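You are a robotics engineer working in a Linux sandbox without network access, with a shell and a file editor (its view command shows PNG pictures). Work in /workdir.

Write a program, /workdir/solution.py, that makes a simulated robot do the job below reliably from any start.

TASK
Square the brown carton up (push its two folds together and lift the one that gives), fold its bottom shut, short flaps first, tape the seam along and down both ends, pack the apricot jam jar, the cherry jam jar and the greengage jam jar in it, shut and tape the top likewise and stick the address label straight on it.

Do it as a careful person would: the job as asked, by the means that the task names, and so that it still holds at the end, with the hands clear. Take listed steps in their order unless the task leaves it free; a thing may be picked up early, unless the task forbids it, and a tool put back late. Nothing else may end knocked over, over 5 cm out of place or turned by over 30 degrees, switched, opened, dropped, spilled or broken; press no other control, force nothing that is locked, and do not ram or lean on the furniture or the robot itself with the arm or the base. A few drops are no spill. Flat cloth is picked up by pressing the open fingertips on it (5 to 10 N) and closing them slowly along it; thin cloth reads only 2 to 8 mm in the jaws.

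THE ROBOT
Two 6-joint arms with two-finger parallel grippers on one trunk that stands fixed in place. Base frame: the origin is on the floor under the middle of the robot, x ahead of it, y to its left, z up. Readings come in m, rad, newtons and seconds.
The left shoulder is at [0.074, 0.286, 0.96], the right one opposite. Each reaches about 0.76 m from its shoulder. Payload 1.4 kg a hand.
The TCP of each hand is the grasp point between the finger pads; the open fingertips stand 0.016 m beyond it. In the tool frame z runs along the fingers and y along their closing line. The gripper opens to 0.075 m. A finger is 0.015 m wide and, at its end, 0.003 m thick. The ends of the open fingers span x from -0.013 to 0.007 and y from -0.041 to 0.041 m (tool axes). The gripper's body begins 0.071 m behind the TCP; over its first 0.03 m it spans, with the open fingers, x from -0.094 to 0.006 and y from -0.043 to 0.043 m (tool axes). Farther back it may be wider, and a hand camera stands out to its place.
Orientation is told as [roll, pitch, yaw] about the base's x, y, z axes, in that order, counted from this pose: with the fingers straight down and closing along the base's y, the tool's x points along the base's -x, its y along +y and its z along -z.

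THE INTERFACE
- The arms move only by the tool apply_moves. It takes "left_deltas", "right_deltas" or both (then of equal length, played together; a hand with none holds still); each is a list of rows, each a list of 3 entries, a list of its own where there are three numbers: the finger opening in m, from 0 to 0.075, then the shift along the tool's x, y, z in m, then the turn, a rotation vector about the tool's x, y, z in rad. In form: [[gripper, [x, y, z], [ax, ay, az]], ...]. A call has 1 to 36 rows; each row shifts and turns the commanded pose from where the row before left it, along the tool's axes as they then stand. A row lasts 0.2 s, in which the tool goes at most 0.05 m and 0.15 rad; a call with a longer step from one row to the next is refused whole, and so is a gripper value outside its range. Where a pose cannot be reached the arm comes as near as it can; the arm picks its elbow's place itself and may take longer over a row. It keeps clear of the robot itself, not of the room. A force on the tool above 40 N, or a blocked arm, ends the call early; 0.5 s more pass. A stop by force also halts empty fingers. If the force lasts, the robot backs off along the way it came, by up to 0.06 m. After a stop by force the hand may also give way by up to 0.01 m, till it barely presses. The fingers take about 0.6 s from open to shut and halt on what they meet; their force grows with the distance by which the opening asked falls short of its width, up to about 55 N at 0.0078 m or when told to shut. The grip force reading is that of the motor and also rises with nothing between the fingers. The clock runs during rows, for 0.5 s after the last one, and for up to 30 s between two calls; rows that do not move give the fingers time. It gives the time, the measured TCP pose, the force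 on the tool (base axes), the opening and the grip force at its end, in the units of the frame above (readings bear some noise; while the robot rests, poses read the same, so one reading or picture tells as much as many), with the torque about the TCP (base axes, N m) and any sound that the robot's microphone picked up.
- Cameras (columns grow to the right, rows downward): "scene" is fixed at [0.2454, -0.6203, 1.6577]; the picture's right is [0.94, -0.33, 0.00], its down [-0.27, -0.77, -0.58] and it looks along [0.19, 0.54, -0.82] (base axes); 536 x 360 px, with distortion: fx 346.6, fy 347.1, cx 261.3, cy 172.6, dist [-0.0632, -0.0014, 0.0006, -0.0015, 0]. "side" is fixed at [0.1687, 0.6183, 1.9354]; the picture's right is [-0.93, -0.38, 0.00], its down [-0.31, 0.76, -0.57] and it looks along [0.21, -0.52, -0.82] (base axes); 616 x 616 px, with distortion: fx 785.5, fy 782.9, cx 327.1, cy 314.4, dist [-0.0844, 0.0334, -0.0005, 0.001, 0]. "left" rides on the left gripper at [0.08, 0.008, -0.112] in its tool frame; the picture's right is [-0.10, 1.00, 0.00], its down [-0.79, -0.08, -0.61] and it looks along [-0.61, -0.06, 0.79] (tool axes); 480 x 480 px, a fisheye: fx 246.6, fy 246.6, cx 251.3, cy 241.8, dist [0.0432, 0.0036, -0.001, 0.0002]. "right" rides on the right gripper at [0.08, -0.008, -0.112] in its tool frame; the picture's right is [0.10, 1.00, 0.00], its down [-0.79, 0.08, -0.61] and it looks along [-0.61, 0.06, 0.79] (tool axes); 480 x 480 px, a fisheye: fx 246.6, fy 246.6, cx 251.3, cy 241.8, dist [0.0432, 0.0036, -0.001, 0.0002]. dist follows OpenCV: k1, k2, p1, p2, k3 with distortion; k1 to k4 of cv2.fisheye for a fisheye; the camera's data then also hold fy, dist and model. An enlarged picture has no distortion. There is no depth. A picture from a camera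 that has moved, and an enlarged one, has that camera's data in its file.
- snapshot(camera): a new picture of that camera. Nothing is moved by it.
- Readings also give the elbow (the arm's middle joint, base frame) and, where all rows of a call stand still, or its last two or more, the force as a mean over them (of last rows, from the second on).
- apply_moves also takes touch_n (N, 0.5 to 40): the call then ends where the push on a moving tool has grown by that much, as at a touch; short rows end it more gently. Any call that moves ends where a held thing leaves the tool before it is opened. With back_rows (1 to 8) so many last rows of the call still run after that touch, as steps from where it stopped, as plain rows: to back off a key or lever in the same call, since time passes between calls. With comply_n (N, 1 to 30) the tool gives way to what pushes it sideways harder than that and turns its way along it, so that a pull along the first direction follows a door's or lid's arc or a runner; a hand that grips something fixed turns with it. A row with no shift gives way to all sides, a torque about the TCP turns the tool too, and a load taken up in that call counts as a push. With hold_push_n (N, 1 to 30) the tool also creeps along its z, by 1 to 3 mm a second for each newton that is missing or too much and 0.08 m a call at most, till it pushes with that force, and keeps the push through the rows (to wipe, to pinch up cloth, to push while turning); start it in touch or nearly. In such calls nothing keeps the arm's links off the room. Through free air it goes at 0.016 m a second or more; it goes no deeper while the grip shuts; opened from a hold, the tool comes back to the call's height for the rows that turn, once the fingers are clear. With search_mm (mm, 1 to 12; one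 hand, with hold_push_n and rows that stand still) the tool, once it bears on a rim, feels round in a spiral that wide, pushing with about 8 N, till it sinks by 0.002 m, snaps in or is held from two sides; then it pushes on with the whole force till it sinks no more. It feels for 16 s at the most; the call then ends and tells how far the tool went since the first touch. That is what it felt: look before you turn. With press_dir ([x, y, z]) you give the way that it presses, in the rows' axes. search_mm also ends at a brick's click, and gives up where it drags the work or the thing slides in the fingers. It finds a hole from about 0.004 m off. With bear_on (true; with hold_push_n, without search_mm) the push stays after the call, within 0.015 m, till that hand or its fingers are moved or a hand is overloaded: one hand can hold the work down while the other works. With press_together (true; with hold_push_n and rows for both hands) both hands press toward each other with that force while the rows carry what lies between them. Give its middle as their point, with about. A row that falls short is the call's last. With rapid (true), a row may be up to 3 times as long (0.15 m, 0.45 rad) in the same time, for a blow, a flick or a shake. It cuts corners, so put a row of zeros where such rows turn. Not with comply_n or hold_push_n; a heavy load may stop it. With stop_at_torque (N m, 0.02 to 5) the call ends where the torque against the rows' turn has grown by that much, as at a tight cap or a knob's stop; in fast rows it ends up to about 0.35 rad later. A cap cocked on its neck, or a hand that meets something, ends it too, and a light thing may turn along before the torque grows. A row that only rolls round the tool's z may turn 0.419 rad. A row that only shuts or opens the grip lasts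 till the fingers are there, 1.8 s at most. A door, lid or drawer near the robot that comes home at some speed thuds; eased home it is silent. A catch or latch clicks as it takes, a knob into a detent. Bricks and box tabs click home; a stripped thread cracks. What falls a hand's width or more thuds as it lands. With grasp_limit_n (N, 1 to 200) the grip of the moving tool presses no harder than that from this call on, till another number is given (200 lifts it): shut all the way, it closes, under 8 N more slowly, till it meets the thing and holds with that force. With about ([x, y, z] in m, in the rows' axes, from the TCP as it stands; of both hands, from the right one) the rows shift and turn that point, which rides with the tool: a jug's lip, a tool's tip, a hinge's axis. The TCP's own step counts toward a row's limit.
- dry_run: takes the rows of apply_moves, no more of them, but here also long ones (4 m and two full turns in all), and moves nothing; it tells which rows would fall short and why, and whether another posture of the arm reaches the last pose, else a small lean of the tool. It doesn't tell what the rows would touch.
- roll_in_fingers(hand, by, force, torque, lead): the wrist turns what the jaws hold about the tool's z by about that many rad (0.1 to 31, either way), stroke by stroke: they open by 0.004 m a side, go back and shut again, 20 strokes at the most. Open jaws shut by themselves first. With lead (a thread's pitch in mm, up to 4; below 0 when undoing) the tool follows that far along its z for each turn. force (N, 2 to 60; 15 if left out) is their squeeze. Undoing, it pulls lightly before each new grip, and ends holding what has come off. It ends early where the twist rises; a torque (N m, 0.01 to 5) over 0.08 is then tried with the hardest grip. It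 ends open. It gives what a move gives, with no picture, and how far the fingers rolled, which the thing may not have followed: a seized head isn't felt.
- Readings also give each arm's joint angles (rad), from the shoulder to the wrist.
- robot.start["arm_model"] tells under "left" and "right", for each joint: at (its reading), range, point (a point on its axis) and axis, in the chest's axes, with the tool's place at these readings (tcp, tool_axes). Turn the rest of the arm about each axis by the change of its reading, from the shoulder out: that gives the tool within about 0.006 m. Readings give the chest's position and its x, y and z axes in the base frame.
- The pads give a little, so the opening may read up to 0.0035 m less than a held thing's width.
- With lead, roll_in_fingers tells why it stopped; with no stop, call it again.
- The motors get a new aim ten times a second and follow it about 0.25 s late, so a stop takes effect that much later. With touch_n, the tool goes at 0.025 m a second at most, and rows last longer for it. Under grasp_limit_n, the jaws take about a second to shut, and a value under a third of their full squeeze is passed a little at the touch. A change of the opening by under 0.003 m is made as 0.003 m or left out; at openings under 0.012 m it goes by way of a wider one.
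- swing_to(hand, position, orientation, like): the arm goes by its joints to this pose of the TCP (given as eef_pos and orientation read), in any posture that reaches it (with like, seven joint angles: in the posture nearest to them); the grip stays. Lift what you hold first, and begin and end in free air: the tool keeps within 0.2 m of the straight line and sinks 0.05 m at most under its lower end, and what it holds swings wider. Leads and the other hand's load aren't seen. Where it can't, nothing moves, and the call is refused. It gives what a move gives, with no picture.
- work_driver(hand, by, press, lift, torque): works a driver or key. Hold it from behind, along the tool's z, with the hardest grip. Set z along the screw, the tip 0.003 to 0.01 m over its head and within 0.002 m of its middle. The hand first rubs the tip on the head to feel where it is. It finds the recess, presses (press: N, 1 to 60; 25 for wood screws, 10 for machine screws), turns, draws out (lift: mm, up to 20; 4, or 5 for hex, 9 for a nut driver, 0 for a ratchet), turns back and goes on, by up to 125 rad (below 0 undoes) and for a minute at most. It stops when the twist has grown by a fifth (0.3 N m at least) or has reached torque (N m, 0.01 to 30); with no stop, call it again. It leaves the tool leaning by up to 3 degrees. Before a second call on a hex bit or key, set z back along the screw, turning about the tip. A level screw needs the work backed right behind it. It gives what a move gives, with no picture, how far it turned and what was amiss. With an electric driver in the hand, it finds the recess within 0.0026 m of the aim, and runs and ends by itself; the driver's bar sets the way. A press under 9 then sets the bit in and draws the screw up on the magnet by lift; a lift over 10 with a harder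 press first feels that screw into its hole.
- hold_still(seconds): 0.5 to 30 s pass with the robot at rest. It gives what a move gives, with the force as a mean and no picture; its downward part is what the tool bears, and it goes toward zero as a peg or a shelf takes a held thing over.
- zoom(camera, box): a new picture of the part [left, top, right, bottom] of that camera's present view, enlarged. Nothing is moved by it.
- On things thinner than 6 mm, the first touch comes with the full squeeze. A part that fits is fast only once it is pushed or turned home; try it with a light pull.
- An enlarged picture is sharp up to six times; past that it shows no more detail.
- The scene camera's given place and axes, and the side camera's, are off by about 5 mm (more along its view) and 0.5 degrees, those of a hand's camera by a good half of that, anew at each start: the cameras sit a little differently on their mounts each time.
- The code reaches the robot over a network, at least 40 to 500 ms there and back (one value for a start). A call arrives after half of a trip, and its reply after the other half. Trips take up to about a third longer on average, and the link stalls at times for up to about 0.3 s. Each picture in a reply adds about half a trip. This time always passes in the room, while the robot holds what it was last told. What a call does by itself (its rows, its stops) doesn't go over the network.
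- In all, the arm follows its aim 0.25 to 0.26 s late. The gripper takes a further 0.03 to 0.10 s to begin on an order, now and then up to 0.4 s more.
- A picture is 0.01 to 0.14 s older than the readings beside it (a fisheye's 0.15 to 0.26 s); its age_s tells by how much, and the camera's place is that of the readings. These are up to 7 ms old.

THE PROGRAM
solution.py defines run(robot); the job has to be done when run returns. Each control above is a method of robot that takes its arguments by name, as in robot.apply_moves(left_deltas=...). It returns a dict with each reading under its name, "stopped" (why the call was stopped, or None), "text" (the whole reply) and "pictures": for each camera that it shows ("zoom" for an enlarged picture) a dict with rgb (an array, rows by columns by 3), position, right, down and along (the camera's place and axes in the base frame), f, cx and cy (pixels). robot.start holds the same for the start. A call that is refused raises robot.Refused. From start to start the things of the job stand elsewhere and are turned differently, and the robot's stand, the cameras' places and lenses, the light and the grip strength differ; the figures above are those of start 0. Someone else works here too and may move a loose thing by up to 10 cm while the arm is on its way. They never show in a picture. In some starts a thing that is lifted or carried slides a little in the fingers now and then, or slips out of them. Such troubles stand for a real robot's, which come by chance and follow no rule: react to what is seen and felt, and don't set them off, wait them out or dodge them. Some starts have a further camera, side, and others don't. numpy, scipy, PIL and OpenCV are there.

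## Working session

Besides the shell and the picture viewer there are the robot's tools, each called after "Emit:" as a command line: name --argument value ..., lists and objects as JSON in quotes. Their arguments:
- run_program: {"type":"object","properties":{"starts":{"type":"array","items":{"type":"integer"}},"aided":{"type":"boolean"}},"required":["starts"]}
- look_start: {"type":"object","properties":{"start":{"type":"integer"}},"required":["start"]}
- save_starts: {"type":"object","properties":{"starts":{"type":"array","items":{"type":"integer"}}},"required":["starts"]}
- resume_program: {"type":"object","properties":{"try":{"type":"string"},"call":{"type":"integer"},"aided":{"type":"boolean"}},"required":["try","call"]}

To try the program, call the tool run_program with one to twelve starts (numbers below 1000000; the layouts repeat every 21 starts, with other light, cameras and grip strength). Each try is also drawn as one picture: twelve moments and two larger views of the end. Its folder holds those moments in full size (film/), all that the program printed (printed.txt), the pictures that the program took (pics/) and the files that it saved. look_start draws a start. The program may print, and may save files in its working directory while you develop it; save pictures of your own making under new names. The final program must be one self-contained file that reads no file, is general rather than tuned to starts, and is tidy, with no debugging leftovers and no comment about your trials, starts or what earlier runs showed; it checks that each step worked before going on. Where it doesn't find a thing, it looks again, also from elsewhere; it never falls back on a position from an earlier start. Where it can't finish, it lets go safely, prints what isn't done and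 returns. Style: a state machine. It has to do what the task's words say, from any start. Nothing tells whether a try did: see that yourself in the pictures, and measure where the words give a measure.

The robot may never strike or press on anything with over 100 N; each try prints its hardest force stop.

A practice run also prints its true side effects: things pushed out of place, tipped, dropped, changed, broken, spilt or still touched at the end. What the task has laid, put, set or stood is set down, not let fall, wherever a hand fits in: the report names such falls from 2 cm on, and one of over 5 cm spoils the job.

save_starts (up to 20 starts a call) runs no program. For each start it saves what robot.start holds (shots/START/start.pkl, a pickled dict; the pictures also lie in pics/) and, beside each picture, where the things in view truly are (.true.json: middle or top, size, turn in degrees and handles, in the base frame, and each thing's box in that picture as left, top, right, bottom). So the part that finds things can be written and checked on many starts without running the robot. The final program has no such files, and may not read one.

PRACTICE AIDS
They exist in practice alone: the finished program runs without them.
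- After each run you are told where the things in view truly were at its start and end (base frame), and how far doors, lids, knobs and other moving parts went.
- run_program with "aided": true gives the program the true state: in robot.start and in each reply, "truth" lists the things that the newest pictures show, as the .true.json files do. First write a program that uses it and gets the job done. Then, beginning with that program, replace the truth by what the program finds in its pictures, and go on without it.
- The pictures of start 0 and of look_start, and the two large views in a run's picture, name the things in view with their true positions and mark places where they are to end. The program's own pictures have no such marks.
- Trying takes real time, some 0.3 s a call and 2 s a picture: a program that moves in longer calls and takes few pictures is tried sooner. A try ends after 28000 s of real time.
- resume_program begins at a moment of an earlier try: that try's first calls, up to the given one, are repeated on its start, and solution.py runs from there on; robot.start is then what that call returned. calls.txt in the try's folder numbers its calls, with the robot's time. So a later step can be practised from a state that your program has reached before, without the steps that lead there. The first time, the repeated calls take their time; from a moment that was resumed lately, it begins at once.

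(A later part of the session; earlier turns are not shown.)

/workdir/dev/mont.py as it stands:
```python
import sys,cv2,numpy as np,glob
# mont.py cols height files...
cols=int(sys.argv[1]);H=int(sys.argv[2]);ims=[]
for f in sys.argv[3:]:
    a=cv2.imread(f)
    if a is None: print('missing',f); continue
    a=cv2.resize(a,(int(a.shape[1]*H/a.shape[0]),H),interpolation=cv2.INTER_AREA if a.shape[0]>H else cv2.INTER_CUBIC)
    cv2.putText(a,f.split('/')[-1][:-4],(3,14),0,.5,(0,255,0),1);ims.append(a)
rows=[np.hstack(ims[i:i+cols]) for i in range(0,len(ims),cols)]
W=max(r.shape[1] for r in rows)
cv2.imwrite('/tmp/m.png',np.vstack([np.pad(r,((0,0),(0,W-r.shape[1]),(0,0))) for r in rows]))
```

```bash
cd /workdir/runs; for s in 0 1 3 5; do echo "=== $s"; grep -v "^\(down\|hover\|in r\|   in flap\|==\)" 091_start$s/log.txt | cut -c1-170 | sed 's/ deg \[[^]]*\]//; s/ m [0-9.-]*$//' | head -64 | grep -v "^  *lbf\|door" ; done
```

```text
=== 0
spot [ 0.45 -0.01  0.74]
[20] stopped in row 4 (left hand): the arm was blocked; the commanded pose is now the measured one []
    bbf=-7 btf=-1 bw=178 fbf=-0 ftf=3 lbf=0 ltf=-2 lw=2 [0.486, 0.023, 0.864] -81.0 tilt 19
shut l p [0.602 0.015 0.759] err [ 5. -9. 11.] F [-0.6  1.8  8.1] w 0.0
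shut r p [ 0.446 -0.116  0.812] err [10. 11. 15.] F [ 1.9  0.3 -0.3] w 0.0026
   hang bbf=-0 btf=-1 bw=161 fbf=-0 ftf=0 lbf=0 ltf=1 lw=19 rbf=-1 [0.436, 0.136, 0.957] -77.0 tilt 63
   sprung bbf=-0 btf=-1 bw=100 fbf=-0 ftf=0 lbf=1 ltf=1 lw=80 rbf=-1 [0.378, 0.012, 0.944] -77.0 tilt 63
   tilt 0.26 bbf=4 btf=-1 bw=110 fbf=-0 ftf=9 lbf=1 ltf=-1 lw=70 rbf=-1 [0.412, 0.004, 0.936] -37.0 tilt 71
   eased bbf=2 btf=-1 bw=110 fbf=-0 ftf=4 lbf=-0 ltf=-1 lw=70 rbf=-1 [0.441, 0.003, 0.919] -37.0 tilt 76
   stands lbf=-0 lw=70 [0.474, 0.049, 0.906] -36.0 tilt 90
box [0.4952 0.0336 0.906 ] -36.00000000000001 69.5
15 3.0 l p [0.39  0.068 0.959] err [-1. -1.  2.] F [-1.8  0.8  3.4] w 0.036
15 3.0 r p [ 0.567 -0.022  0.972] err [-1.  1.  2.] F [ 1.  -2.4 -1.9] w 0.0748
    bbf=1 bw=89 fbf=-0 ftf=1 lbf=11 ltf=-1 lw=91 rbf=10 rtf=1 rw=91 [0.487, 0.033, 0.908] -37.0 tilt 90
30 2.9 l p [0.391 0.065 0.951] err [-11.   4.  -2.] F [-2.3  2.8  3.4] w 0.036
30 2.9 r p [ 0.56  -0.021  0.967] err [ 3. -6.  1.] F [ 6.  -0.7  2.8] w 0.0751
    bbf=1 bw=87 fbf=-0 ftf=1 lbf=12 ltf=-1 lw=93 rbf=17 rtf=1 rw=93 [0.488, 0.029, 0.906] -37.0 tilt 90
48 3.8 l p [0.389 0.064 0.94 ] err [-23.  11.  -4.] F [-2.7  3.9  5.6] w 0.036
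48 3.8 r p [ 0.548 -0.012  0.96 ] err [ 2. -5.  2.] F [ 0.2 -4.5  0.4] w 0.0751
    bbf=1 bw=87 fbf=-0 ftf=1 lbf=13 ltf=-1 lw=93 rbf=32 rtf=1 rw=93 [0.488, 0.029, 0.906] -37.0 tilt 90
48 5.3 l p [0.392 0.063 0.94 ] err [-21.  10.  -3.] F [-4.4  3.   3.8] w 0.036
48 5.3 r p [ 0.544 -0.01   0.956] err [-1. -4. -2.] F [ 1.5 -3.8  0.9] w 0.0751
    bbf=1 bw=85 fbf=-1 ftf=1 lbf=10 ltf=-1 lw=95 rbf=39 rtf=1 rw=95 [0.493, 0.026, 0.906] -37.0 tilt 90
48 6.5 l p [0.393 0.062 0.94 ] err [-19.   9.  -4.] F [-4.2  3.8  4.6] w 0.036
48 6.5 r p [ 0.541 -0.008  0.954] err [-5. -2. -4.] F [ 2.9 -3.3  0.7] w 0.0751
    bbf=1 bw=85 fbf=-2 ftf=1 lbf=13 ltf=-1 lw=95 rbf=44 rtf=1 rw=95 [0.493, 0.026, 0.906] -37.0 tilt 90
[70] stopped in row 14 (left hand): the held thing left the tool; the commanded pose is now the measured one []
in l p [0.399 0.052 0.91 ] err [0. 0. 0.] F [-0.8 -0.3  1.8] w 0.0125
    bbf=1 btf=0 bw=94 fbf=-1 ftf=1 lbf=-56 ltf=-1 lw=86 rbf=24 rw=86 [0.51, 0.018, 0.906] -34.0 tilt 90
held l p [0.33  0.101 0.966] err [-5.  2. -4.] F [ 1.7 -2.5 -0.8] w 0.0122
held r p [0.471 0.019 0.932] err [-14.  -1. -13.] F [-2.7 -0.3 -0.7] w 0.0745
    bbf=1 bw=96 fbf=-2 ftf=1 lbf=-57 ltf=-1 lw=84 rbf=6 rtf=1 rw=84 [0.442, 0.076, 0.937] -29.0 tilt 92
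lean 1.3
shut l p [0.493 0.142 0.974] err [14.  4. 22.] F [0.  0.1 1.8] w 0.0029
    bbf=-11 btf=1 bw=136 fbf=-1 ftf=-1 lbf=-36 lw=43 rbf=16 rtf=1 rw=43 [0.46, 0.088, 0.906] -69.0 tilt 91
[78] stopped in row 4 (left hand): the held thing left the tool; the commanded pose is now the measured one []
36 l p [0.45  0.146 0.931] err [0. 0. 0.] F [ 1.1  0.1 -0.1] w 0.0
    bbf=-3 btf=-0 bw=112 fbf=-1 ftf=-1 lbf=-28 ltf=-1 lw=68 rbf=14 rw=68 [0.454, 0.022, 0.909] -66.0 tilt 92
72 l p [0.447 0.112 0.896] err [ -8.   7. -29.] F [0.4 0.8 2.8] w 0.0
    bbf=-2 btf=-0 bw=107 fbf=-1 lbf=-100 ltf=-1 lw=73 rbf=16 rw=73 [0.469, -0.046, 0.907] -50.0 tilt 90
flat r p [0.499 0.03  0.896] err [-16. -14. -18.] F [-0.8 -1.   7.9] w 0.0745
    bbf=-4 btf=2 bw=112 fbf=2 ftf=-1 lbf=-51 ltf=-1 lw=68 rbf=17 rw=68 [0.488, 0.007, 0.916] -24.0 tilt 94
lean 1.3
shut l p [0.387 0.016 0.947] err [-4. -1. -5.] F [-1.1  1.  -0.3] w 0.0
    bbf=-4 btf=2 bw=112 fbf=2 ftf=-1 lbf=-51 ltf=-1 lw=68 rbf=17 rw=68 [0.488, 0.007, 0.916] -24.0 tilt 94
TROUBLE fold_long 90 missed the long flap
wall 385 s
=== 1
spot [0.45  0.018 0.74 ]
    bbf=-11 btf=-2 bw=178 fbf=-1 ftf=3 lbf=1 ltf=-2 lw=2 [0.498, 0.13, 0.86] -94.0 tilt 17
shut l p [0.612 0.1   0.755] err [ 7. -4.  7.] F [-0.4  1.5  6.8] w 0.0
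shut r p [0.423 0.001 0.818] err [ 8.  7. 13.] F [2.  1.4 0.1] w 0.0026
   hang bbf=0 btf=-1 bw=175 fbf=-1 ftf=1 lbf=1 ltf=-1 lw=5 [0.444, 0.214, 0.997] -72.0 tilt 63
   sprung bbf=-7 btf=-1 bw=69 fbf=-1 lbf=1 ltf=-5 lw=111 rbf=-0 rw=111 [0.412, -0.005, 0.929] -68.0 tilt 56
   tilt 0.29 bbf=-3 btf=-1 bw=101 fbf=-1 ftf=9 lbf=1 ltf=-5 lw=79 rbf=-0 rw=79 [0.408, 0.009, 0.921] -30.0 tilt 65
   eased bbf=-6 btf=-1 bw=102 fbf=-1 ftf=5 lbf=1 ltf=-5 lw=78 rbf=-0 rw=78 [0.413, 0.03, 0.921] -25.0 tilt 69
   stands bbf=-6 bw=102 lbf=1 ltf=-5 lw=78 [0.448, 0.105, 0.906] -25.0 tilt 90
box [0.4622 0.0984 0.906 ] -24.999999999999996 77.9
15 3.0 l p [0.353 0.112 0.952] err [-4.  1. -5.] F [-3.   0.8  0.6] w 0.0363
15 3.0 r p [0.546 0.054 0.968] err [ 1. -2. -2.] F [5.7 0.5 3.2] w 0.0749
    bbf=-6 bw=83 fbf=-1 ftf=4 lbf=7 ltf=-5 lw=97 rbf=11 rtf=-1 rw=97 [0.465, 0.096, 0.906] -25.0 tilt 90
30 3.3 l p [0.361 0.109 0.95 ] err [-8.  3. -3.] F [-3.4  1.   6.2] w 0.0363
30 3.3 r p [0.534 0.058 0.964] err [ 3. -5. -2.] F [ 1.7 -4.  -1. ] w 0.0749
    bbf=-6 bw=83 fbf=-1 ftf=4 lbf=17 ltf=-5 lw=97 rbf=23 rtf=-1 rw=97 [0.465, 0.095, 0.906] -25.0 tilt 90
48 4.0 l p [0.372 0.105 0.945] err [-10.   5.   1.] F [-2.5  1.6  3.7] w 0.0363
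48 4.0 r p [0.522 0.061 0.958] err [ 3. -8. -0.] F [5.3 0.1 4.6] w 0.0749
    bbf=-6 bw=83 fbf=-2 ftf=5 lbf=32 ltf=-5 lw=97 rbf=36 rtf=-1 rw=97 [0.465, 0.095, 0.906] -25.0 tilt 90
in l p [0.393 0.091 0.899] err [-1.  0. -3.] F [ 1.8 -1.5  2.9] w 0.0135
    bbf=-9 btf=1 bw=88 fbf=-2 ftf=5 lbf=97 ltf=-5 lw=92 rbf=96 rw=92 [0.464, 0.095, 0.906] -25.0 tilt 90
held l p [0.325 0.125 0.974] err [ 3.  0. 12.] F [0.9 0.9 0.1] w 0.0139
held r p [0.5   0.072 0.897] err [ 5. -7. -3.] F [ 0.3 -1.3  4.3] w 0.0746
    bbf=-9 btf=1 bw=88 fbf=-2 ftf=5 lbf=100 lw=92 rbf=100 rtf=-1 rw=92 [0.461, 0.096, 0.906] -26.0 tilt 90
lean 1.2
shut l p [0.425 0.198 0.943] err [-1. -0. -9.] F [-3.2  1.2  0. ] w 0.0026
    bbf=-2 btf=1 bw=89 fbf=-1 ftf=5 lbf=101 lw=91 rbf=101 rtf=-1 rw=91 [0.459, 0.095, 0.906] -25.0 tilt 90
36 l p [0.414 0.175 0.937] err [-1. -0. -8.] F [-2.8 -0.5  6.9] w 0.0026
    bbf=33 btf=1 bw=90 fbf=-1 ftf=5 lbf=102 lw=90 rbf=102 rtf=-1 rw=90 [0.457, 0.093, 0.906] -24.0 tilt 90
72 l p [0.408 0.163 0.92 ] err [-0.  2. -5.] F [1.5 0.1 5.4] w 0.0026
    bbf=70 btf=2 bw=90 fbf=-1 ftf=4 lbf=88 ltf=-5 lw=90 rbf=88 rw=90 [0.456, 0.095, 0.907] -24.0 tilt 90
flat r p [0.478 0.12  0.916] err [-1.  7.  2.] F [-1.6  3.2 11.5] w 0.0746
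    bbf=40 btf=-3 bw=88 fbf=12 ftf=6 lbf=88 lw=92 rbf=84 rtf=-1 rw=92 [0.413, 0.073, 0.908] -25.0 tilt 90
lean 1.2
shut l p [0.364 0.059 0.946] err [ 1. -3. -6.] F [-1.7  0.9 -0.9] w 0.0
    bbf=43 btf=-3 bw=90 fbf=18 lbf=87 ltf=-5 lw=90 rbf=86 rtf=-1 rw=90 [0.409, 0.063, 0.906] -21.0 tilt 90
TROUBLE fold_long 71 missed the long flap
wall 328 s
=== 3
spot [ 0.45 -0.01  0.74]
    bbf=-11 btf=-2 bw=178 fbf=-1 ftf=3 lbf=1 ltf=-3 lw=2 rbf=1 [0.445, 0.07, 0.86] -89.0 tilt 17
shut l p [0.562 0.049 0.755] err [ 7. -6.  7.] F [1.2 1.5 8.1] w 0.0
shut r p [ 0.382 -0.062  0.818] err [ 9.  6. 12.] F [ 0.8 -0.8  1. ] w 0.0027
   hang bbf=0 btf=-1 bw=175 fbf=-1 ftf=1 lbf=1 ltf=-1 lw=5 rbf=0 [0.433, 0.182, 0.998] -68.0 tilt 65
   sprung bbf=-8 btf=-1 bw=89 fbf=-1 ftf=6 lbf=1 ltf=-16 lw=91 rbf=0 [0.387, 0.006, 0.931] -64.0 tilt 56
   tilt 0.26 bbf=-5 btf=-1 bw=108 fbf=-1 ftf=8 lbf=1 ltf=-16 lw=72 rbf=0 [0.397, -0.007, 0.927] -26.0 tilt 66
   eased bbf=-5 btf=-1 bw=110 fbf=-1 ftf=9 lbf=1 ltf=-16 lw=70 rbf=0 [0.389, 0.014, 0.918] -27.0 tilt 72
   stands bbf=-5 lbf=1 ltf=-16 lw=70 [0.42, 0.078, 0.906] -28.0 tilt 90
box [0.4422 0.0662 0.906 ] -27.99999999999999 70.4
15 3.0 l p [0.336 0.083 0.956] err [ 1. -3. -1.] F [-2.3  0.3  1.6] w 0.0363
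15 3.0 r p [0.524 0.022 0.972] err [2. 2. 2.] F [5.6 0.8 2.8] w 0.0747
    bbf=-5 bw=89 fbf=-1 ftf=7 lbf=8 ltf=-16 lw=91 rbf=9 rtf=-0 rw=91 [0.439, 0.064, 0.906] -28.0 tilt 90
30 2.9 l p [0.341 0.081 0.952] err [-5.  1. -1.] F [-3.7  1.   4.7] w 0.0363
30 2.9 r p [0.518 0.025 0.971] err [ 9. -2.  5.] F [ 4.9 -0.3  2.7] w 0.075
    bbf=-5 bw=89 fbf=-1 ftf=7 lbf=15 ltf=-16 lw=91 rbf=15 rtf=-0 rw=91 [0.439, 0.064, 0.906] -28.0 tilt 90
48 3.6 l p [0.35  0.076 0.947] err [-8.  2.  3.] F [-2.9  2.   5.8] w 0.0363
48 3.6 r p [0.505 0.031 0.964] err [ 7. -2.  6.] F [ 1.8 -2.9  1.5] w 0.075
    bbf=-5 bw=89 fbf=-1 ftf=7 lbf=29 ltf=-16 lw=91 rbf=29 rtf=-0 rw=91 [0.439, 0.064, 0.906] -28.0 tilt 90
in l p [0.372 0.064 0.904] err [ 2. -1.  2.] F [ 2.  -1.   3.1] w 0.0135
    bbf=-5 btf=1 bw=88 fbf=-1 ftf=7 lbf=91 ltf=-16 lw=92 rbf=92 rw=92 [0.44, 0.064, 0.906] -28.0 tilt 90
held l p [0.303 0.101 0.97 ] err [ 3. -1.  7.] F [ 0.1  0.9 -0.9] w 0.0138
held r p [0.478 0.045 0.905] err [ 3. -1.  4.] F [-0.4 -0.6  5.4] w 0.0744
    bbf=-5 btf=1 bw=88 fbf=-1 ftf=7 lbf=93 lw=92 rbf=95 rtf=-0 rw=92 [0.44, 0.064, 0.906] -28.0 tilt 90
lean 1.2
shut l p [0.412 0.167 0.942] err [  1.  -1. -10.] F [-2.6  1.9 -0.1] w 0.0027
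    bbf=-1 btf=0 bw=88 fbf=-1 ftf=8 lbf=93 lw=92 rbf=97 rtf=-0 rw=92 [0.439, 0.063, 0.906] -28.0 tilt 90
36 l p [0.401 0.149 0.935] err [  1.   4. -10.] F [-0.9  2.5  6.3] w 0.0027
    bbf=34 btf=2 bw=90 fbf=-1 ftf=7 lbf=87 lw=90 rbf=99 rtf=-0 rw=90 [0.436, 0.066, 0.906] -27.0 tilt 90
72 l p [0.392 0.133 0.917] err [ 0.  2. -8.] F [1.4 0.2 5. ] w 0.0027
    bbf=71 btf=0 bw=90 fbf=-1 ftf=9 lbf=89 ltf=-16 lw=90 rbf=88 rw=90 [0.434, 0.062, 0.906] -28.0 tilt 90
flat r p [0.463 0.085 0.913] err [ 2.  6. -1.] F [-0.4 -0.2  7.3] w 0.0747
    bbf=90 btf=-2 bw=90 fbf=-1 ftf=11 lbf=90 lw=90 rbf=90 rtf=-0 rw=90 [0.431, 0.059, 0.905] -28.0 tilt 90
lean 1.2
shut l p [0.338 0.03  0.945] err [-2. -5. -7.] F [-2.6  0.5 -0.4] w 0.0027
    bbf=90 btf=-1 bw=88 fbf=-0 ftf=9 lbf=90 lw=92 rbf=90 rtf=-0 rw=92 [0.434, 0.059, 0.906] -30.0 tilt 90
36 l p [0.347 0.052 0.936] err [-5. -6. -9.] F [-2.1 -1.7  4.8] w 0.0024
    bbf=90 btf=-0 bw=89 fbf=35 lbf=90 ltf=-16 lw=91 rbf=90 rtf=-0 rw=91 [0.431, 0.061, 0.906] -31.0 tilt 90
72 l p [0.354 0.065 0.917] err [-6. -7. -8.] F [ 0.6 -2.6  4.5] w 0.0024
    bbf=90 btf=0 bw=90 fbf=72 ftf=8 lbf=90 ltf=-16 lw=90 rbf=90 rw=90 [0.43, 0.063, 0.906] -31.0 tilt 90
gun 0.7846621870994568 [ 0.6055 -0.2385  0.794 ] -92.0 coarse [ 0.601 -0.243  0.765]
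shut r p [ 0.607 -0.24   0.769] err [ 1. -1.  4.] F [-4.3 -0.2  0.9] w 0.0219
box [0.4238 0.0575 0.906 ] -29.999999999999993 89.30000000000001
roller error [  4. -18.  -3.]
hold l p [0.341 0.102 0.908] err [-9.  2. -6.] F [-1.1 -1.8 24. ] w 0.0384
    bbf=59 bw=91 fbf=89 ftf=5 lbf=90 ltf=-16 lw=89 rbf=90 rw=89 [0.43, 0.068, 0.906] -31.0 tilt 90
roll 0.121 -0.068 -10 1 0 at [118.  18. -78.] true [124.  -1. -83.] F [ 3.  3. -4.] 
roll 0.117 -0.058 -10 6 0 at [113.  18. -68.] true [123.  -1. -74.] F [ 7.  1. -4.] 
roll 0.117 -0.040 -10 7 0 at [111.  19. -53.] true [122.  -3. -58.] F [ 6.  0. -5.] 
roll 0.117 -0.016 -10 6 0 at [112.  18. -28.] true [122.  -3. -34.] F [ 7.  0. -6.] rip
roll 0.117 -0.006 -5 3.2 0 at [114.  22. -13.] true [124.   4. -18.] F [ 6.  3. -4.] 
roll 0.117 0.000 -5 3.2 0 at [114.  19. -11.] true [122.   0. -16.] F [ 3. -0. -6.] 
roll 0.117 0.006 -5 3.2 0 at [115.  18.  -8.] true [123.   1. -13.] F [ 3. -2. -6.] 
roll 0.117 0.012 -5 3.2 0 at [114.  17.  -3.] true [122.  -3.  -8.] F [ 3. -0. -5.] 
roll 0.117 0.018 -5 3.2 0 at [113.  18.   7.] true [121.  -0.   1.] F [ 2. -1. -4.] 
roll 0.117 0.024 -5 3.2 0 at [99. 20. 16.] true [106.   1.  11.] F [ 2.  1. -6.] 
roll 0.100 0.012 0 0 9 at [113. -11. -39.] true [120. -30. -40.] F [ 2.  1. -3.] 
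roll 0.080 0.012 0 1.2 9 at [112.   0. -45.] true [121. -19. -46.] F [ 8.  1. -4.] 
roll 0.055 0.012 0 1.2 9 at [107.  -4. -52.] true [120. -23. -53.] F [10.  2. -3.] 
roll 0.095 0.012 0 0 2 at [110.  20.  -7.] true [120.  -0.  -9.] F [ 2. -2. -4.] 
roll 0.095 0.012 0 0 2 at [113.  32.  -4.] true [121.  15.  -6.] F [-2. -3. -6.] 
roll 0.080 0.012 0 1.2 9 at [109.  10. -43.] true [119.  -8. -44.] F [ 6.  1. -4.] 
roll 0.055 0.012 0 1.2 9 at [108.   4. -58.] true [122. -15. -59.] F [10.  2. -4.] 
=== 5
spot [0.45  0.013 0.74 ]
    bbf=-10 btf=-2 bw=178 fbf=0 ftf=3 lbf=0 ltf=-3 lw=2 rbf=-0 rtf=2 rw=2 [0.504, 0.193, 0.861] -83.0 tilt None
shut l p [0.621 0.185 0.762] err [ 6. -6. 14.] F [-0.6  3.3  9.8] w 0.0
shut r p [0.46  0.053 0.817] err [ 8.  9. 10.] F [2.2 1.  1. ] w 0.0025
   hang bbf=0 btf=-1 bw=175 fbf=0 ftf=1 lbf=0 ltf=-1 lw=5 rbf=-0 rw=5 [0.44, 0.206, 0.989] -71.0 tilt 65
   sprung bbf=-1 btf=-1 bw=92 fbf=0 ftf=1 lbf=0 ltf=-1 lw=88 rbf=-0 rw=88 [0.377, 0.032, 0.934] -72.0 tilt 63
   tilt 0.26 bbf=2 btf=-1 bw=94 fbf=0 lbf=0 ltf=-1 lw=86 rbf=-0 rtf=1 rw=86 [0.422, -0.003, 0.922] -33.0 tilt 73
   eased bbf=1 btf=0 bw=98 fbf=0 lbf=0 ltf=-1 lw=82 rbf=-0 rtf=1 rw=82 [0.409, 0.01, 0.906] -32.0 tilt 90
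   stands fbf=0 lbf=0 lw=82 [0.413, 0.016, 0.906] -31.0 tilt 90
box [0.4219 0.0106 0.906 ] -31.000000000000007 82.0
15 3.0 l p [0.325 0.045 0.955] err [-1.  5. -2.] F [-3.7  0.9  2.7] w 0.0364
15 3.0 r p [ 0.5   -0.042  0.971] err [ 1. -2.  1.] F [ 0.1 -3.1 -1.4] w 0.0749
    bbf=0 bw=91 fbf=0 ftf=1 lbf=9 ltf=-1 lw=89 rbf=12 rtf=1 rw=89 [0.418, 0.011, 0.908] -32.0 tilt 90
30 3.3 l p [0.33  0.042 0.951] err [-8.  9. -2.] F [-3.6  1.7  5.5] w 0.0364
30 3.3 r p [ 0.492 -0.038  0.966] err [ 4. -6.  0.] F [ 5.7 -1.3  0.7] w 0.0751
    bbf=0 bw=91 fbf=0 ftf=1 lbf=14 ltf=-1 lw=89 rbf=23 rtf=1 rw=89 [0.419, 0.009, 0.907] -32.0 tilt 90
30 4.2 l p [0.331 0.042 0.951] err [-7.  8. -2.] F [-4.7  2.2  5.4] w 0.0364
30 4.2 r p [ 0.489 -0.037  0.965] err [ 2. -5. -1.] F [ 6.4 -1.6  0. ] w 0.0751
    bbf=0 bw=91 fbf=0 ftf=1 lbf=15 ltf=-1 lw=89 rbf=25 rtf=1 rw=89 [0.42, 0.009, 0.907] -32.0 tilt 90
48 4.9 l p [0.344 0.033 0.945] err [-6.  6.  2.] F [-2.2  1.8  5.6] w 0.0362
48 4.9 r p [ 0.474 -0.028  0.955] err [-2. -3. -3.] F [ 0.6 -3.8 -0.8] w 0.0749
    bbf=0 bw=90 fbf=0 ftf=2 lbf=38 ltf=-1 lw=90 rbf=45 rtf=1 rw=90 [0.421, 0.008, 0.906] -32.0 tilt 90
in l p [0.361 0.011 0.912] err [5. 2. 9.] F [-3.9  2.7  8.4] w 0.0133
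    bbf=-0 btf=-1 bw=91 fbf=0 ftf=3 lbf=101 ltf=-1 lw=89 rbf=99 rw=89 [0.42, 0.006, 0.906] -32.0 tilt 90
held l p [0.293 0.052 0.973] err [ 6.  1. 10.] F [1.7 0.3 0.1] w 0.0139
held r p [ 0.453 -0.017  0.899] err [ 0. -6. -2.] F [2.9 1.2 4.9] w 0.0745
    bbf=-0 btf=-0 bw=91 fbf=0 ftf=2 lbf=101 lw=89 rbf=99 rtf=1 rw=89 [0.418, 0.008, 0.906] -33.0 tilt 90
lean 1.3
shut l p [0.396 0.112 0.945] err [-0. -1. -7.] F [-2.8  1.3 -0.5] w 0.0027
    bbf=-0 btf=0 bw=92 fbf=0 ftf=1 lbf=101 lw=88 rbf=100 rtf=1 rw=88 [0.417, 0.011, 0.906] -34.0 tilt 90
36 l p [0.386 0.1   0.939] err [ 2.  8. -6.] F [0.1 2.1 6.8] w 0.0027
    bbf=35 btf=2 bw=93 fbf=0 ftf=-1 lbf=101 ltf=-1 lw=87 rbf=98 rw=87 [0.419, 0.013, 0.906] -32.0 tilt 90
72 l p [0.379 0.085 0.927] err [4. 7. 2.] F [-2.2  5.1 10. ] w 0.0025
    bbf=72 btf=-1 bw=93 fbf=-0 ftf=4 lbf=88 ltf=-1 lw=87 rbf=89 rw=87 [0.419, 0.002, 0.906] -33.0 tilt 90
flat r p [0.433 0.022 0.912] err [-8. -0. -2.] F [ 1.2  0.  14.9] w 0.0745
    bbf=90 btf=2 bw=93 fbf=-0 ftf=1 lbf=90 ltf=-1 lw=87 rbf=90 rw=87 [0.417, 0.007, 0.906] -29.0 tilt 90
lean 1.2
shut l p [ 0.318 -0.016  0.945] err [-1. -1. -7.] F [-0.9  0.8  0.1] w 0.0
    bbf=90 btf=2 bw=88 fbf=-0 ftf=-0 lbf=90 ltf=-1 lw=92 rbf=90 rw=92 [0.432, 0.003, 0.906] -28.0 tilt 90
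TROUBLE fold_long 72 missed the long flap
wall 295 s
```

```bash
cd /workdir/runs; for s in 8 10 15 17 19 12; do echo "=== $s"; sed -n '/sprung/,$p' 091_start$s/log.txt | grep -v "^==" | cut -c1-150 | sed 's/ deg \[[^]]*\]//; s/ m [0-9.-]*$//; s/ [a-z]tf=[-0-9]*//g; s/ w 0.0[0-9]*$//; s/ [rb]w=[0-9]*//g' | awk '/^lean/{n++} n<1 || '$s'==12' | head -$([ $s = 12 ] && echo 60 || echo 26) | grep -v "^15 \|^30 " ; done
```

```text
=== 8
   sprung bbf=-2 fbf=-0 lbf=1 lw=89 rbf=0 [0.379, 0.009, 0.936] -69.0 tilt 63
down r p [0.448 0.025 0.992] err [ 7.  5. 12.] F [-2.2 -1.1 -0.5]
   tilt 0.26 bbf=1 fbf=-0 lbf=1 lw=84 rbf=0 [0.422, -0.022, 0.92] -30.0 tilt 72
   eased bbf=2 fbf=-0 lbf=1 lw=83 rbf=0 [0.433, -0.003, 0.918] -30.0 tilt 79
   stands lbf=1 lw=82 [0.455, 0.036, 0.906] -30.0 tilt 90
box [0.4635 0.0311 0.906 ] -29.999999999999993 82.5
    bbf=1 fbf=-0 lbf=11 lw=91 rbf=9 [0.461, 0.031, 0.908] -30.0 tilt 90
    bbf=1 fbf=-0 lbf=21 lw=95 rbf=14 [0.463, 0.03, 0.906] -29.0 tilt 90
    bbf=0 fbf=-0 lbf=26 lw=95 rbf=14 [0.463, 0.03, 0.906] -29.0 tilt 90
48 5.0 l p [0.384 0.05  0.943] err [-7.  4. -1.] F [-1.1  1.3  4.5]
48 5.0 r p [ 0.525 -0.008  0.957] err [ 7. -4. -1.] F [ 4.4 -3.   1. ]
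    bbf=-3 fbf=-0 lbf=47 lw=96 rbf=25 [0.459, 0.033, 0.908] -28.0 tilt 90
in l p [0.395 0.035 0.896] err [-3.  7. -7.] F [-2.5  1.1  6.1]
in r p [0.503 0.008 0.91 ] err [ 8. -2.  9.] F [-1.1 -2.2  3.1]
    bbf=-2 fbf=-0 lbf=101 lw=91 rbf=90 [0.454, 0.036, 0.906] -26.0 tilt 90
held l p [0.33  0.068 0.971] err [ 2. -1.  8.] F [ 1.8  0.2 -0.3]
held r p [0.502 0.008 0.901] err [ 7. -2. -0.] F [-0.6 -2.   3. ]
    bbf=-2 fbf=-0 lbf=54 lw=91 rbf=101 [0.453, 0.036, 0.906] -26.0 tilt 90
=== 10
   sprung bbf=-3 fbf=0 lbf=0 lw=88 rbf=-1 [0.376, -0.006, 0.933] -68.0 tilt 65
down r p [0.477 0.009 0.991] err [9. 2. 9.] F [-2.8 -1.8  0.5]
   tilt 0.29 bbf=1 fbf=0 lbf=0 lw=74 rbf=-1 [0.425, -0.034, 0.924] -29.0 tilt 75
   eased bbf=3 fbf=0 lbf=0 lw=73 rbf=-1 [0.424, -0.011, 0.906] -29.0 tilt 90
   stands fbf=0 lbf=0 [0.431, -0.001, 0.906] -29.0 tilt 90
box [ 0.4494 -0.0112  0.906 ] -29.000000000000004 73.7
    bbf=1 fbf=0 lbf=8 lw=91 rbf=6 [0.443, -0.013, 0.906] -30.0 tilt 90
    bbf=1 fbf=0 lbf=14 lw=94 rbf=10 [0.447, -0.014, 0.909] -30.0 tilt 89
48 3.9 l p [0.353 0.004 0.946] err [-14.   7.   2.] F [-2.4  0.9  5.6]
48 3.9 r p [ 0.52  -0.054  0.959] err [16. -9.  0.] F [ 3.4 -4.6  2. ]
    bbf=1 fbf=0 lbf=24 lw=94 rbf=15 [0.448, -0.014, 0.908] -29.0 tilt 89
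48 5.6 l p [0.356 0.002 0.944] err [-11.   5.   1.] F [-3.4  0.2  4.9]
48 5.6 r p [ 0.516 -0.052  0.958] err [12. -7. -0.] F [ 2.9 -3.6  1.8]
    bbf=0 fbf=0 lbf=30 lw=94 rbf=19 [0.447, -0.014, 0.909] -29.0 tilt 89
48 6.9 l p [0.357 0.002 0.944] err [-10.   5.   0.] F [-4.2  1.   4.1]
48 6.9 r p [ 0.512 -0.05   0.955] err [ 8. -5. -4.] F [ 5.5 -3.4  1.7]
    bbf=0 fbf=0 lbf=31 lw=94 rbf=28 [0.448, -0.014, 0.908] -30.0 tilt 89
in l p [ 0.378 -0.013  0.904] err [-2. -1.  1.] F [0.7 0.9 4.7]
in r p [ 0.497 -0.04   0.903] err [16. -7.  2.] F [3.9 1.9 5.9]
    bbf=-2 fbf=-1 lbf=101 lw=92 rbf=106 [0.452, -0.015, 0.906] -29.0 tilt 90
held l p [0.312 0.028 0.972] err [3. 1. 9.] F [1.9 0.1 0.3]
held r p [ 0.489 -0.037  0.897] err [ 8. -5. -4.] F [2.9 0.1 4.4]
=== 15
   sprung bbf=-2 fbf=0 lbf=0 lw=87 rbf=-0 [0.379, 0.041, 0.936] -70.0 tilt 62
down r p [0.448 0.048 0.994] err [ 7.  8. 14.] F [-1.4 -2.6  0.4]
   tilt 0.26 bbf=2 fbf=0 lbf=0 lw=83 rbf=-0 [0.414, 0.009, 0.926] -31.0 tilt 72
   eased bbf=2 fbf=0 lbf=0 lw=79 rbf=-0 [0.422, 0.022, 0.913] -27.0 tilt 84
   stands bbf=2 lbf=0 lw=79 [0.43, 0.039, 0.906] -27.0 tilt 90
box [0.4429 0.0324 0.906 ] -27.0 78.9
    bbf=2 fbf=0 lbf=9 lw=92 rbf=10 [0.443, 0.03, 0.908] -27.0 tilt 90
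    bbf=2 fbf=0 lbf=13 lw=93 rbf=17 [0.446, 0.028, 0.906] -27.0 tilt 90
    bbf=2 fbf=0 lbf=14 lw=92 rbf=20 [0.446, 0.029, 0.906] -27.0 tilt 90
48 5.0 l p [0.354 0.042 0.947] err [-9.  5.  3.] F [-3.2  0.7  6. ]
48 5.0 r p [ 0.502 -0.004  0.954] err [ 3. -4. -5.] F [ 3.  -3.8 -0.5]
    bbf=1 fbf=0 lbf=34 lw=93 rbf=40 [0.446, 0.028, 0.906] -27.0 tilt 90
in l p [0.378 0.023 0.913] err [ 2. -4. 10.] F [-4.4  1.8  9.4]
in r p [0.481 0.015 0.905] err [5. 2. 4.] F [-0.2  0.4  3.3]
    bbf=-0 fbf=0 lbf=100 lw=87 rbf=94 [0.445, 0.03, 0.906] -26.0 tilt 90
held l p [0.307 0.062 0.973] err [ 3. -2. 10.] F [ 1.2 -0.2 -0.1]
held r p [0.478 0.015 0.899] err [ 3.  2. -2.] F [ 0.7 -1.3  6. ]
    bbf=-0 fbf=0 lbf=102 lw=87 rbf=98 [0.444, 0.03, 0.906] -26.0 tilt 90
=== 17
   sprung bbf=-2 fbf=0 lbf=0 lw=86 rbf=-0 [0.377, 0.004, 0.935] -71.0 tilt 64
down r p [0.447 0.018 0.989] err [6. 5. 9.] F [-1.5 -1.  -0.8]
   tilt 0.26 bbf=2 fbf=0 lbf=0 lw=84 rbf=-0 [0.412, -0.038, 0.919] -32.0 tilt 76
   eased bbf=1 fbf=0 lbf=0 lw=83 rbf=-0 [0.414, -0.027, 0.906] -29.0 tilt 90
   stands fbf=0 lbf=0 [0.419, -0.02, 0.906] -29.0 tilt 90
box [ 0.4272 -0.0246  0.906 ] -29.000000000000004 82.8
    bbf=0 fbf=0 lbf=8 lw=85 rbf=11 [0.424, -0.023, 0.907] -28.0 tilt 90
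    bbf=0 fbf=0 lbf=12 lw=85 rbf=19 [0.425, -0.024, 0.906] -28.0 tilt 90
48 3.9 l p [0.337 0.    0.948] err [-19.  10.   4.] F [-4.1  2.3  7.7]
48 3.9 r p [ 0.487 -0.058  0.963] err [5. 0. 4.] F [4.9 1.  2.4]
    bbf=-0 fbf=0 lbf=15 lw=85 rbf=38 [0.425, -0.024, 0.906] -29.0 tilt 90
48 5.2 l p [ 0.338 -0.001  0.948] err [-18.   9.   4.] F [-3.9  2.3  7.6]
48 5.2 r p [ 0.484 -0.057  0.96 ] err [2. 1. 2.] F [6.5 0.4 2.9]
    bbf=-1 fbf=0 lbf=18 lw=85 rbf=41 [0.425, -0.024, 0.906] -29.0 tilt 90
48 6.3 l p [ 0.341 -0.003  0.947] err [-15.   7.   4.] F [-4.   1.7  7.2]
48 6.3 r p [ 0.483 -0.057  0.96 ] err [1. 1. 2.] F [ 5.8 -1.4  2.1]
    bbf=-1 fbf=0 lbf=23 lw=85 rbf=41 [0.425, -0.024, 0.906] -29.0 tilt 90
[53] stopped in row 16 (left hand): the held thing left the tool; the commanded pose is now the measured one []
in l p [ 0.338 -0.018  0.893] err [0. 0. 0.] F [-0.4  0.3  2.4]
in r p [ 0.42  -0.036  0.926] err [0. 0. 0.] F [3.4 1.3 0.2]
    bbf=-1 fbf=-0 lbf=-19 lw=82 rbf=20 [0.435, -0.041, 0.928] -22.0 tilt 94
held l p [0.269 0.017 0.963] err [ 1. -4. 10.] F [ 1.6 -0.6  0.1]
=== 19
   sprung bbf=-13 fbf=-1 lbf=1 lw=88 rbf=0 [0.395, 0.022, 0.933] -66.0 tilt 50
down r p [0.46  0.018 1.002] err [19.  4. 22.] F [-1.2 -2.   1.6]
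   tilt 0.26 bbf=-8 fbf=-1 lbf=1 lw=63 rbf=0 [0.387, 0.01, 0.933] -28.0 tilt 63
   eased bbf=-6 fbf=-1 lbf=1 lw=64 rbf=0 [0.366, 0.04, 0.922] -29.0 tilt 67
   stands bbf=-6 lbf=1 lw=66 [0.408, 0.097, 0.906] -25.0 tilt 90
box [0.4353 0.0843 0.906 ] -24.999999999999996 66.3
    bbf=-6 fbf=-1 lbf=7 lw=81 rbf=9 [0.423, 0.081, 0.911] -25.0 tilt 91
    bbf=-6 fbf=-1 lbf=9 lw=83 rbf=15 [0.428, 0.077, 0.907] -25.0 tilt 90
    bbf=-6 fbf=-1 lbf=10 lw=83 rbf=21 [0.43, 0.075, 0.906] -25.0 tilt 90
    bbf=-6 fbf=-1 lbf=12 lw=84 rbf=26 [0.43, 0.075, 0.906] -25.0 tilt 90
48 6.1 l p [0.337 0.09  0.943] err [-11.   2.  -1.] F [-4.5  0.6  7.2]
48 6.1 r p [0.489 0.051 0.947] err [ -4.  -4. -12.] F [ 0.5 -4.9  0.8]
    bbf=-6 fbf=-1 lbf=14 lw=87 rbf=58 [0.434, 0.07, 0.906] -26.0 tilt 90
[51] stopped in row 12 (left hand): the held thing left the tool; the commanded pose is now the measured one []
in l p [0.347 0.088 0.914] err [0. 0. 0.] F [0.  0.2 1.3]
in r p [0.424 0.069 0.941] err [0. 0. 0.] F [-0.6  0.7 -0.5]
    bbf=-6 fbf=-1 lbf=-18 lw=86 rbf=34 [0.458, 0.067, 0.93] -22.0 tilt 92
held l p [0.274 0.124 0.971] err [-1.  2. -3.] F [ 2.  -1.3 -2.6]
=== 12
   sprung bbf=-1 fbf=0 lbf=1 lw=86 rbf=-0 [0.373, 0.002, 0.931] -73.0 tilt 65
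down r p [0.446 0.022 0.993] err [ 5.  8. 13.] F [-1.1 -1.   2. ]
   tilt 0.26 bbf=3 fbf=0 lbf=1 lw=82 rbf=-0 [0.41, -0.024, 0.923] -34.0 tilt 74
   eased bbf=1 fbf=0 lbf=1 lw=80 rbf=-0 [0.405, -0.016, 0.906] -33.0 tilt 90
   stands fbf=0 lbf=1 [0.409, -0.009, 0.906] -32.0 tilt 90
box [ 0.4202 -0.016   0.906 ] -31.999999999999993 79.9
    bbf=0 fbf=0 lbf=12 lw=89 rbf=10 [0.416, -0.014, 0.906] -31.0 tilt 90
    bbf=0 fbf=0 lbf=26 lw=89 rbf=17 [0.416, -0.014, 0.906] -31.0 tilt 90
48 3.7 l p [ 0.34  -0.004  0.949] err [-4. -1.  6.] F [-1.2  0.6  2.5]
48 3.7 r p [ 0.478 -0.052  0.959] err [5. 1. 1.] F [ 5.  -1.7  2.4]
    bbf=0 fbf=0 lbf=40 lw=89 rbf=39 [0.416, -0.014, 0.906] -31.0 tilt 90
in l p [ 0.354 -0.016  0.904] err [ 1. -1.  1.] F [ 2.1 -1.1  3.9]
in r p [ 0.458 -0.041  0.901] err [ 7. -2. -0.] F [2.3 1.6 3.5]
    bbf=0 fbf=0 lbf=90 lw=90 rbf=104 [0.415, -0.014, 0.906] -32.0 tilt 90
held l p [0.288 0.024 0.976] err [ 3. -3. 13.] F [ 0.9 -0.3  0.7]
held r p [ 0.457 -0.04   0.9  ] err [ 7. -2. -1.] F [ 2.6 -0.2  6. ]
    bbf=0 fbf=0 lbf=87 lw=90 rbf=105 [0.415, -0.014, 0.906] -32.0 tilt 90
lean 1.3
shut l p [0.399 0.092 0.952] err [ 3.  5. -0.] F [-3.2  3.4  0.4]
    bbf=-4 fbf=0 lbf=86 lw=89 rbf=105 [0.413, -0.016, 0.906] -31.0 tilt 90
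36 l p [0.387 0.075 0.947] err [4. 9. 2.] F [-1.6  2.7  9. ]
    bbf=29 fbf=-0 lbf=85 lw=87 rbf=105 [0.418, -0.005, 0.907] -28.0 tilt 90
72 l p [0.376 0.049 0.929] err [ 1. -4.  5.] F [-1.5  0.6  6.3]
    bbf=65 fbf=-1 lbf=87 lw=87 rbf=90 [0.414, -0.014, 0.909] -30.0 tilt 90
flat r p [0.42  0.006 0.921] err [-19.  10.   7.] F [-1.1  3.5 12.1]
    bbf=90 fbf=-1 lbf=90 lw=87 rbf=90 [0.39, 0.009, 0.915] -25.0 tilt 90
lean 1.2
shut l p [ 0.32  -0.035  0.945] err [ 3.  4. -7.] F [-1.9  0.8 -1. ]
    bbf=90 fbf=3 lbf=90 lw=88 rbf=90 [0.396, 0.004, 0.913] -28.0 tilt 90
36 l p [ 0.33  -0.014  0.934] err [  0.   5. -11.] F [-2.2  0.8  4. ]
    bbf=90 fbf=38 lbf=90 lw=89 rbf=90 [0.403, 0.008, 0.912] -32.0 tilt 90
72 l p [ 0.338 -0.001  0.913] err [ -1.   4. -12.] F [-4.5  1.  19.2]
    bbf=90 fbf=66 lbf=96 lw=90 rbf=90 [0.409, 0.011, 0.907] -36.0 tilt 90
gun 0.7671630382537842 [ 0.6585 -0.2385  0.794 ] -88.0 coarse [ 0.641 -0.243  0.765]
shut r p [ 0.657 -0.236  0.766] err [-1.  2.  1.] F [-4.6 -1.1  1.7]
box [0.4057 0.0031 0.906 ] -34.99999999999999 87.5
roller error [ -7. -34.   2.]
hold l p [0.323 0.059 0.908] err [-13.   7.  -6.] F [-2.6 -0.4 25.4]
    bbf=59 fbf=86 lbf=90 lw=88 rbf=89 [0.404, 0.017, 0.909] -36.0 tilt 89
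roll 0.121 -0.068 -10 1 0 at [121.  34. -71.] true [118.  -4. -70.] F [ 3.  2. -4.] 
roll 0.117 -0.058 -10 6 0 at [114.  33. -62.] true [117.  -7. -62.] F [ 7. -0. -6.] 
roll 0.117 -0.040 -10 7 0 at [112.  34. -45.] true [117.  -7. -46.] F [ 7. -0. -6.] 
roll 0.117 -0.016 -10 6 0 at [112.  34. -23.] true [115.  -4. -23.] F [ 6. -0. -6.] 
roll 0.121 -0.066 -10 1 0 at [118.  43. -61.] true [119.   4. -60.] F [ 1.  1. -3.] 
roll 0.121 -0.066 -10 1 0 at [118.  43. -61.] true [119.   4. -60.] F [ 1. -0. -3.] 
roll 0.117 -0.058 -10 6 0 at [114.  43. -60.] true [119.   4. -60.] F [ 8.  2. -4.] 
roll 0.117 -0.040 -10 7 0 at [112.  42. -43.] true [120.   3. -45.] F [ 8.  1. -5.] 
roll 0.117 -0.016 -10 6 0 at [112.  43. -21.] true [116.   3. -22.] F [ 7.  0. -4.] rip
roll 0.117 -0.006 -5 3.2 0 at [114.  46.  -7.] true [119.   7.  -7.] F [ 4.  3. -5.] 
roll 0.117 0.000 -5 3.2 0 at [114.  45.  -4.] true [117.   8.  -4.] F [ 3.  1. -6.] 
roll 0.117 0.006 -5 3.2 0 at [114.  44.  -0.] true [115.   7.  -1.] F [ 3. -0. -6.] 
roll 0.117 0.012 -5 3.2 0 at [114.  42.   7.] true [115.   4.   6.] F [ 1. -1. -5.] 
roll 0.117 0.018 -5 3.2 0 at [106.  38.  13.] true [106.   1.  13.] F [ 2. -0. -8.] 
roll 0.117 0.024 -5 3.2 0 at [105.  38.  14.] true [106.  -1.  16.] F [ 1. -2. -7.] 
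roll 0.117 0.030 -5 3.2 0 at [106.  39.  18.] true [107.   2.  19.] F [ 1. -3. -7.] 
roll 0.100 0.012 0 0 9 at [122.  40.  -6.] true [122.   5.  -3.] F [ 4.  0. -2.] 
```

```bash
cd /workdir/runs; python3 ../dev/mont.py 4 330 $(for s in 0 17 19 8; do ls 091_start$s/q*fold_short*.jpg | head -4; done)
```

```text
(no output)
```

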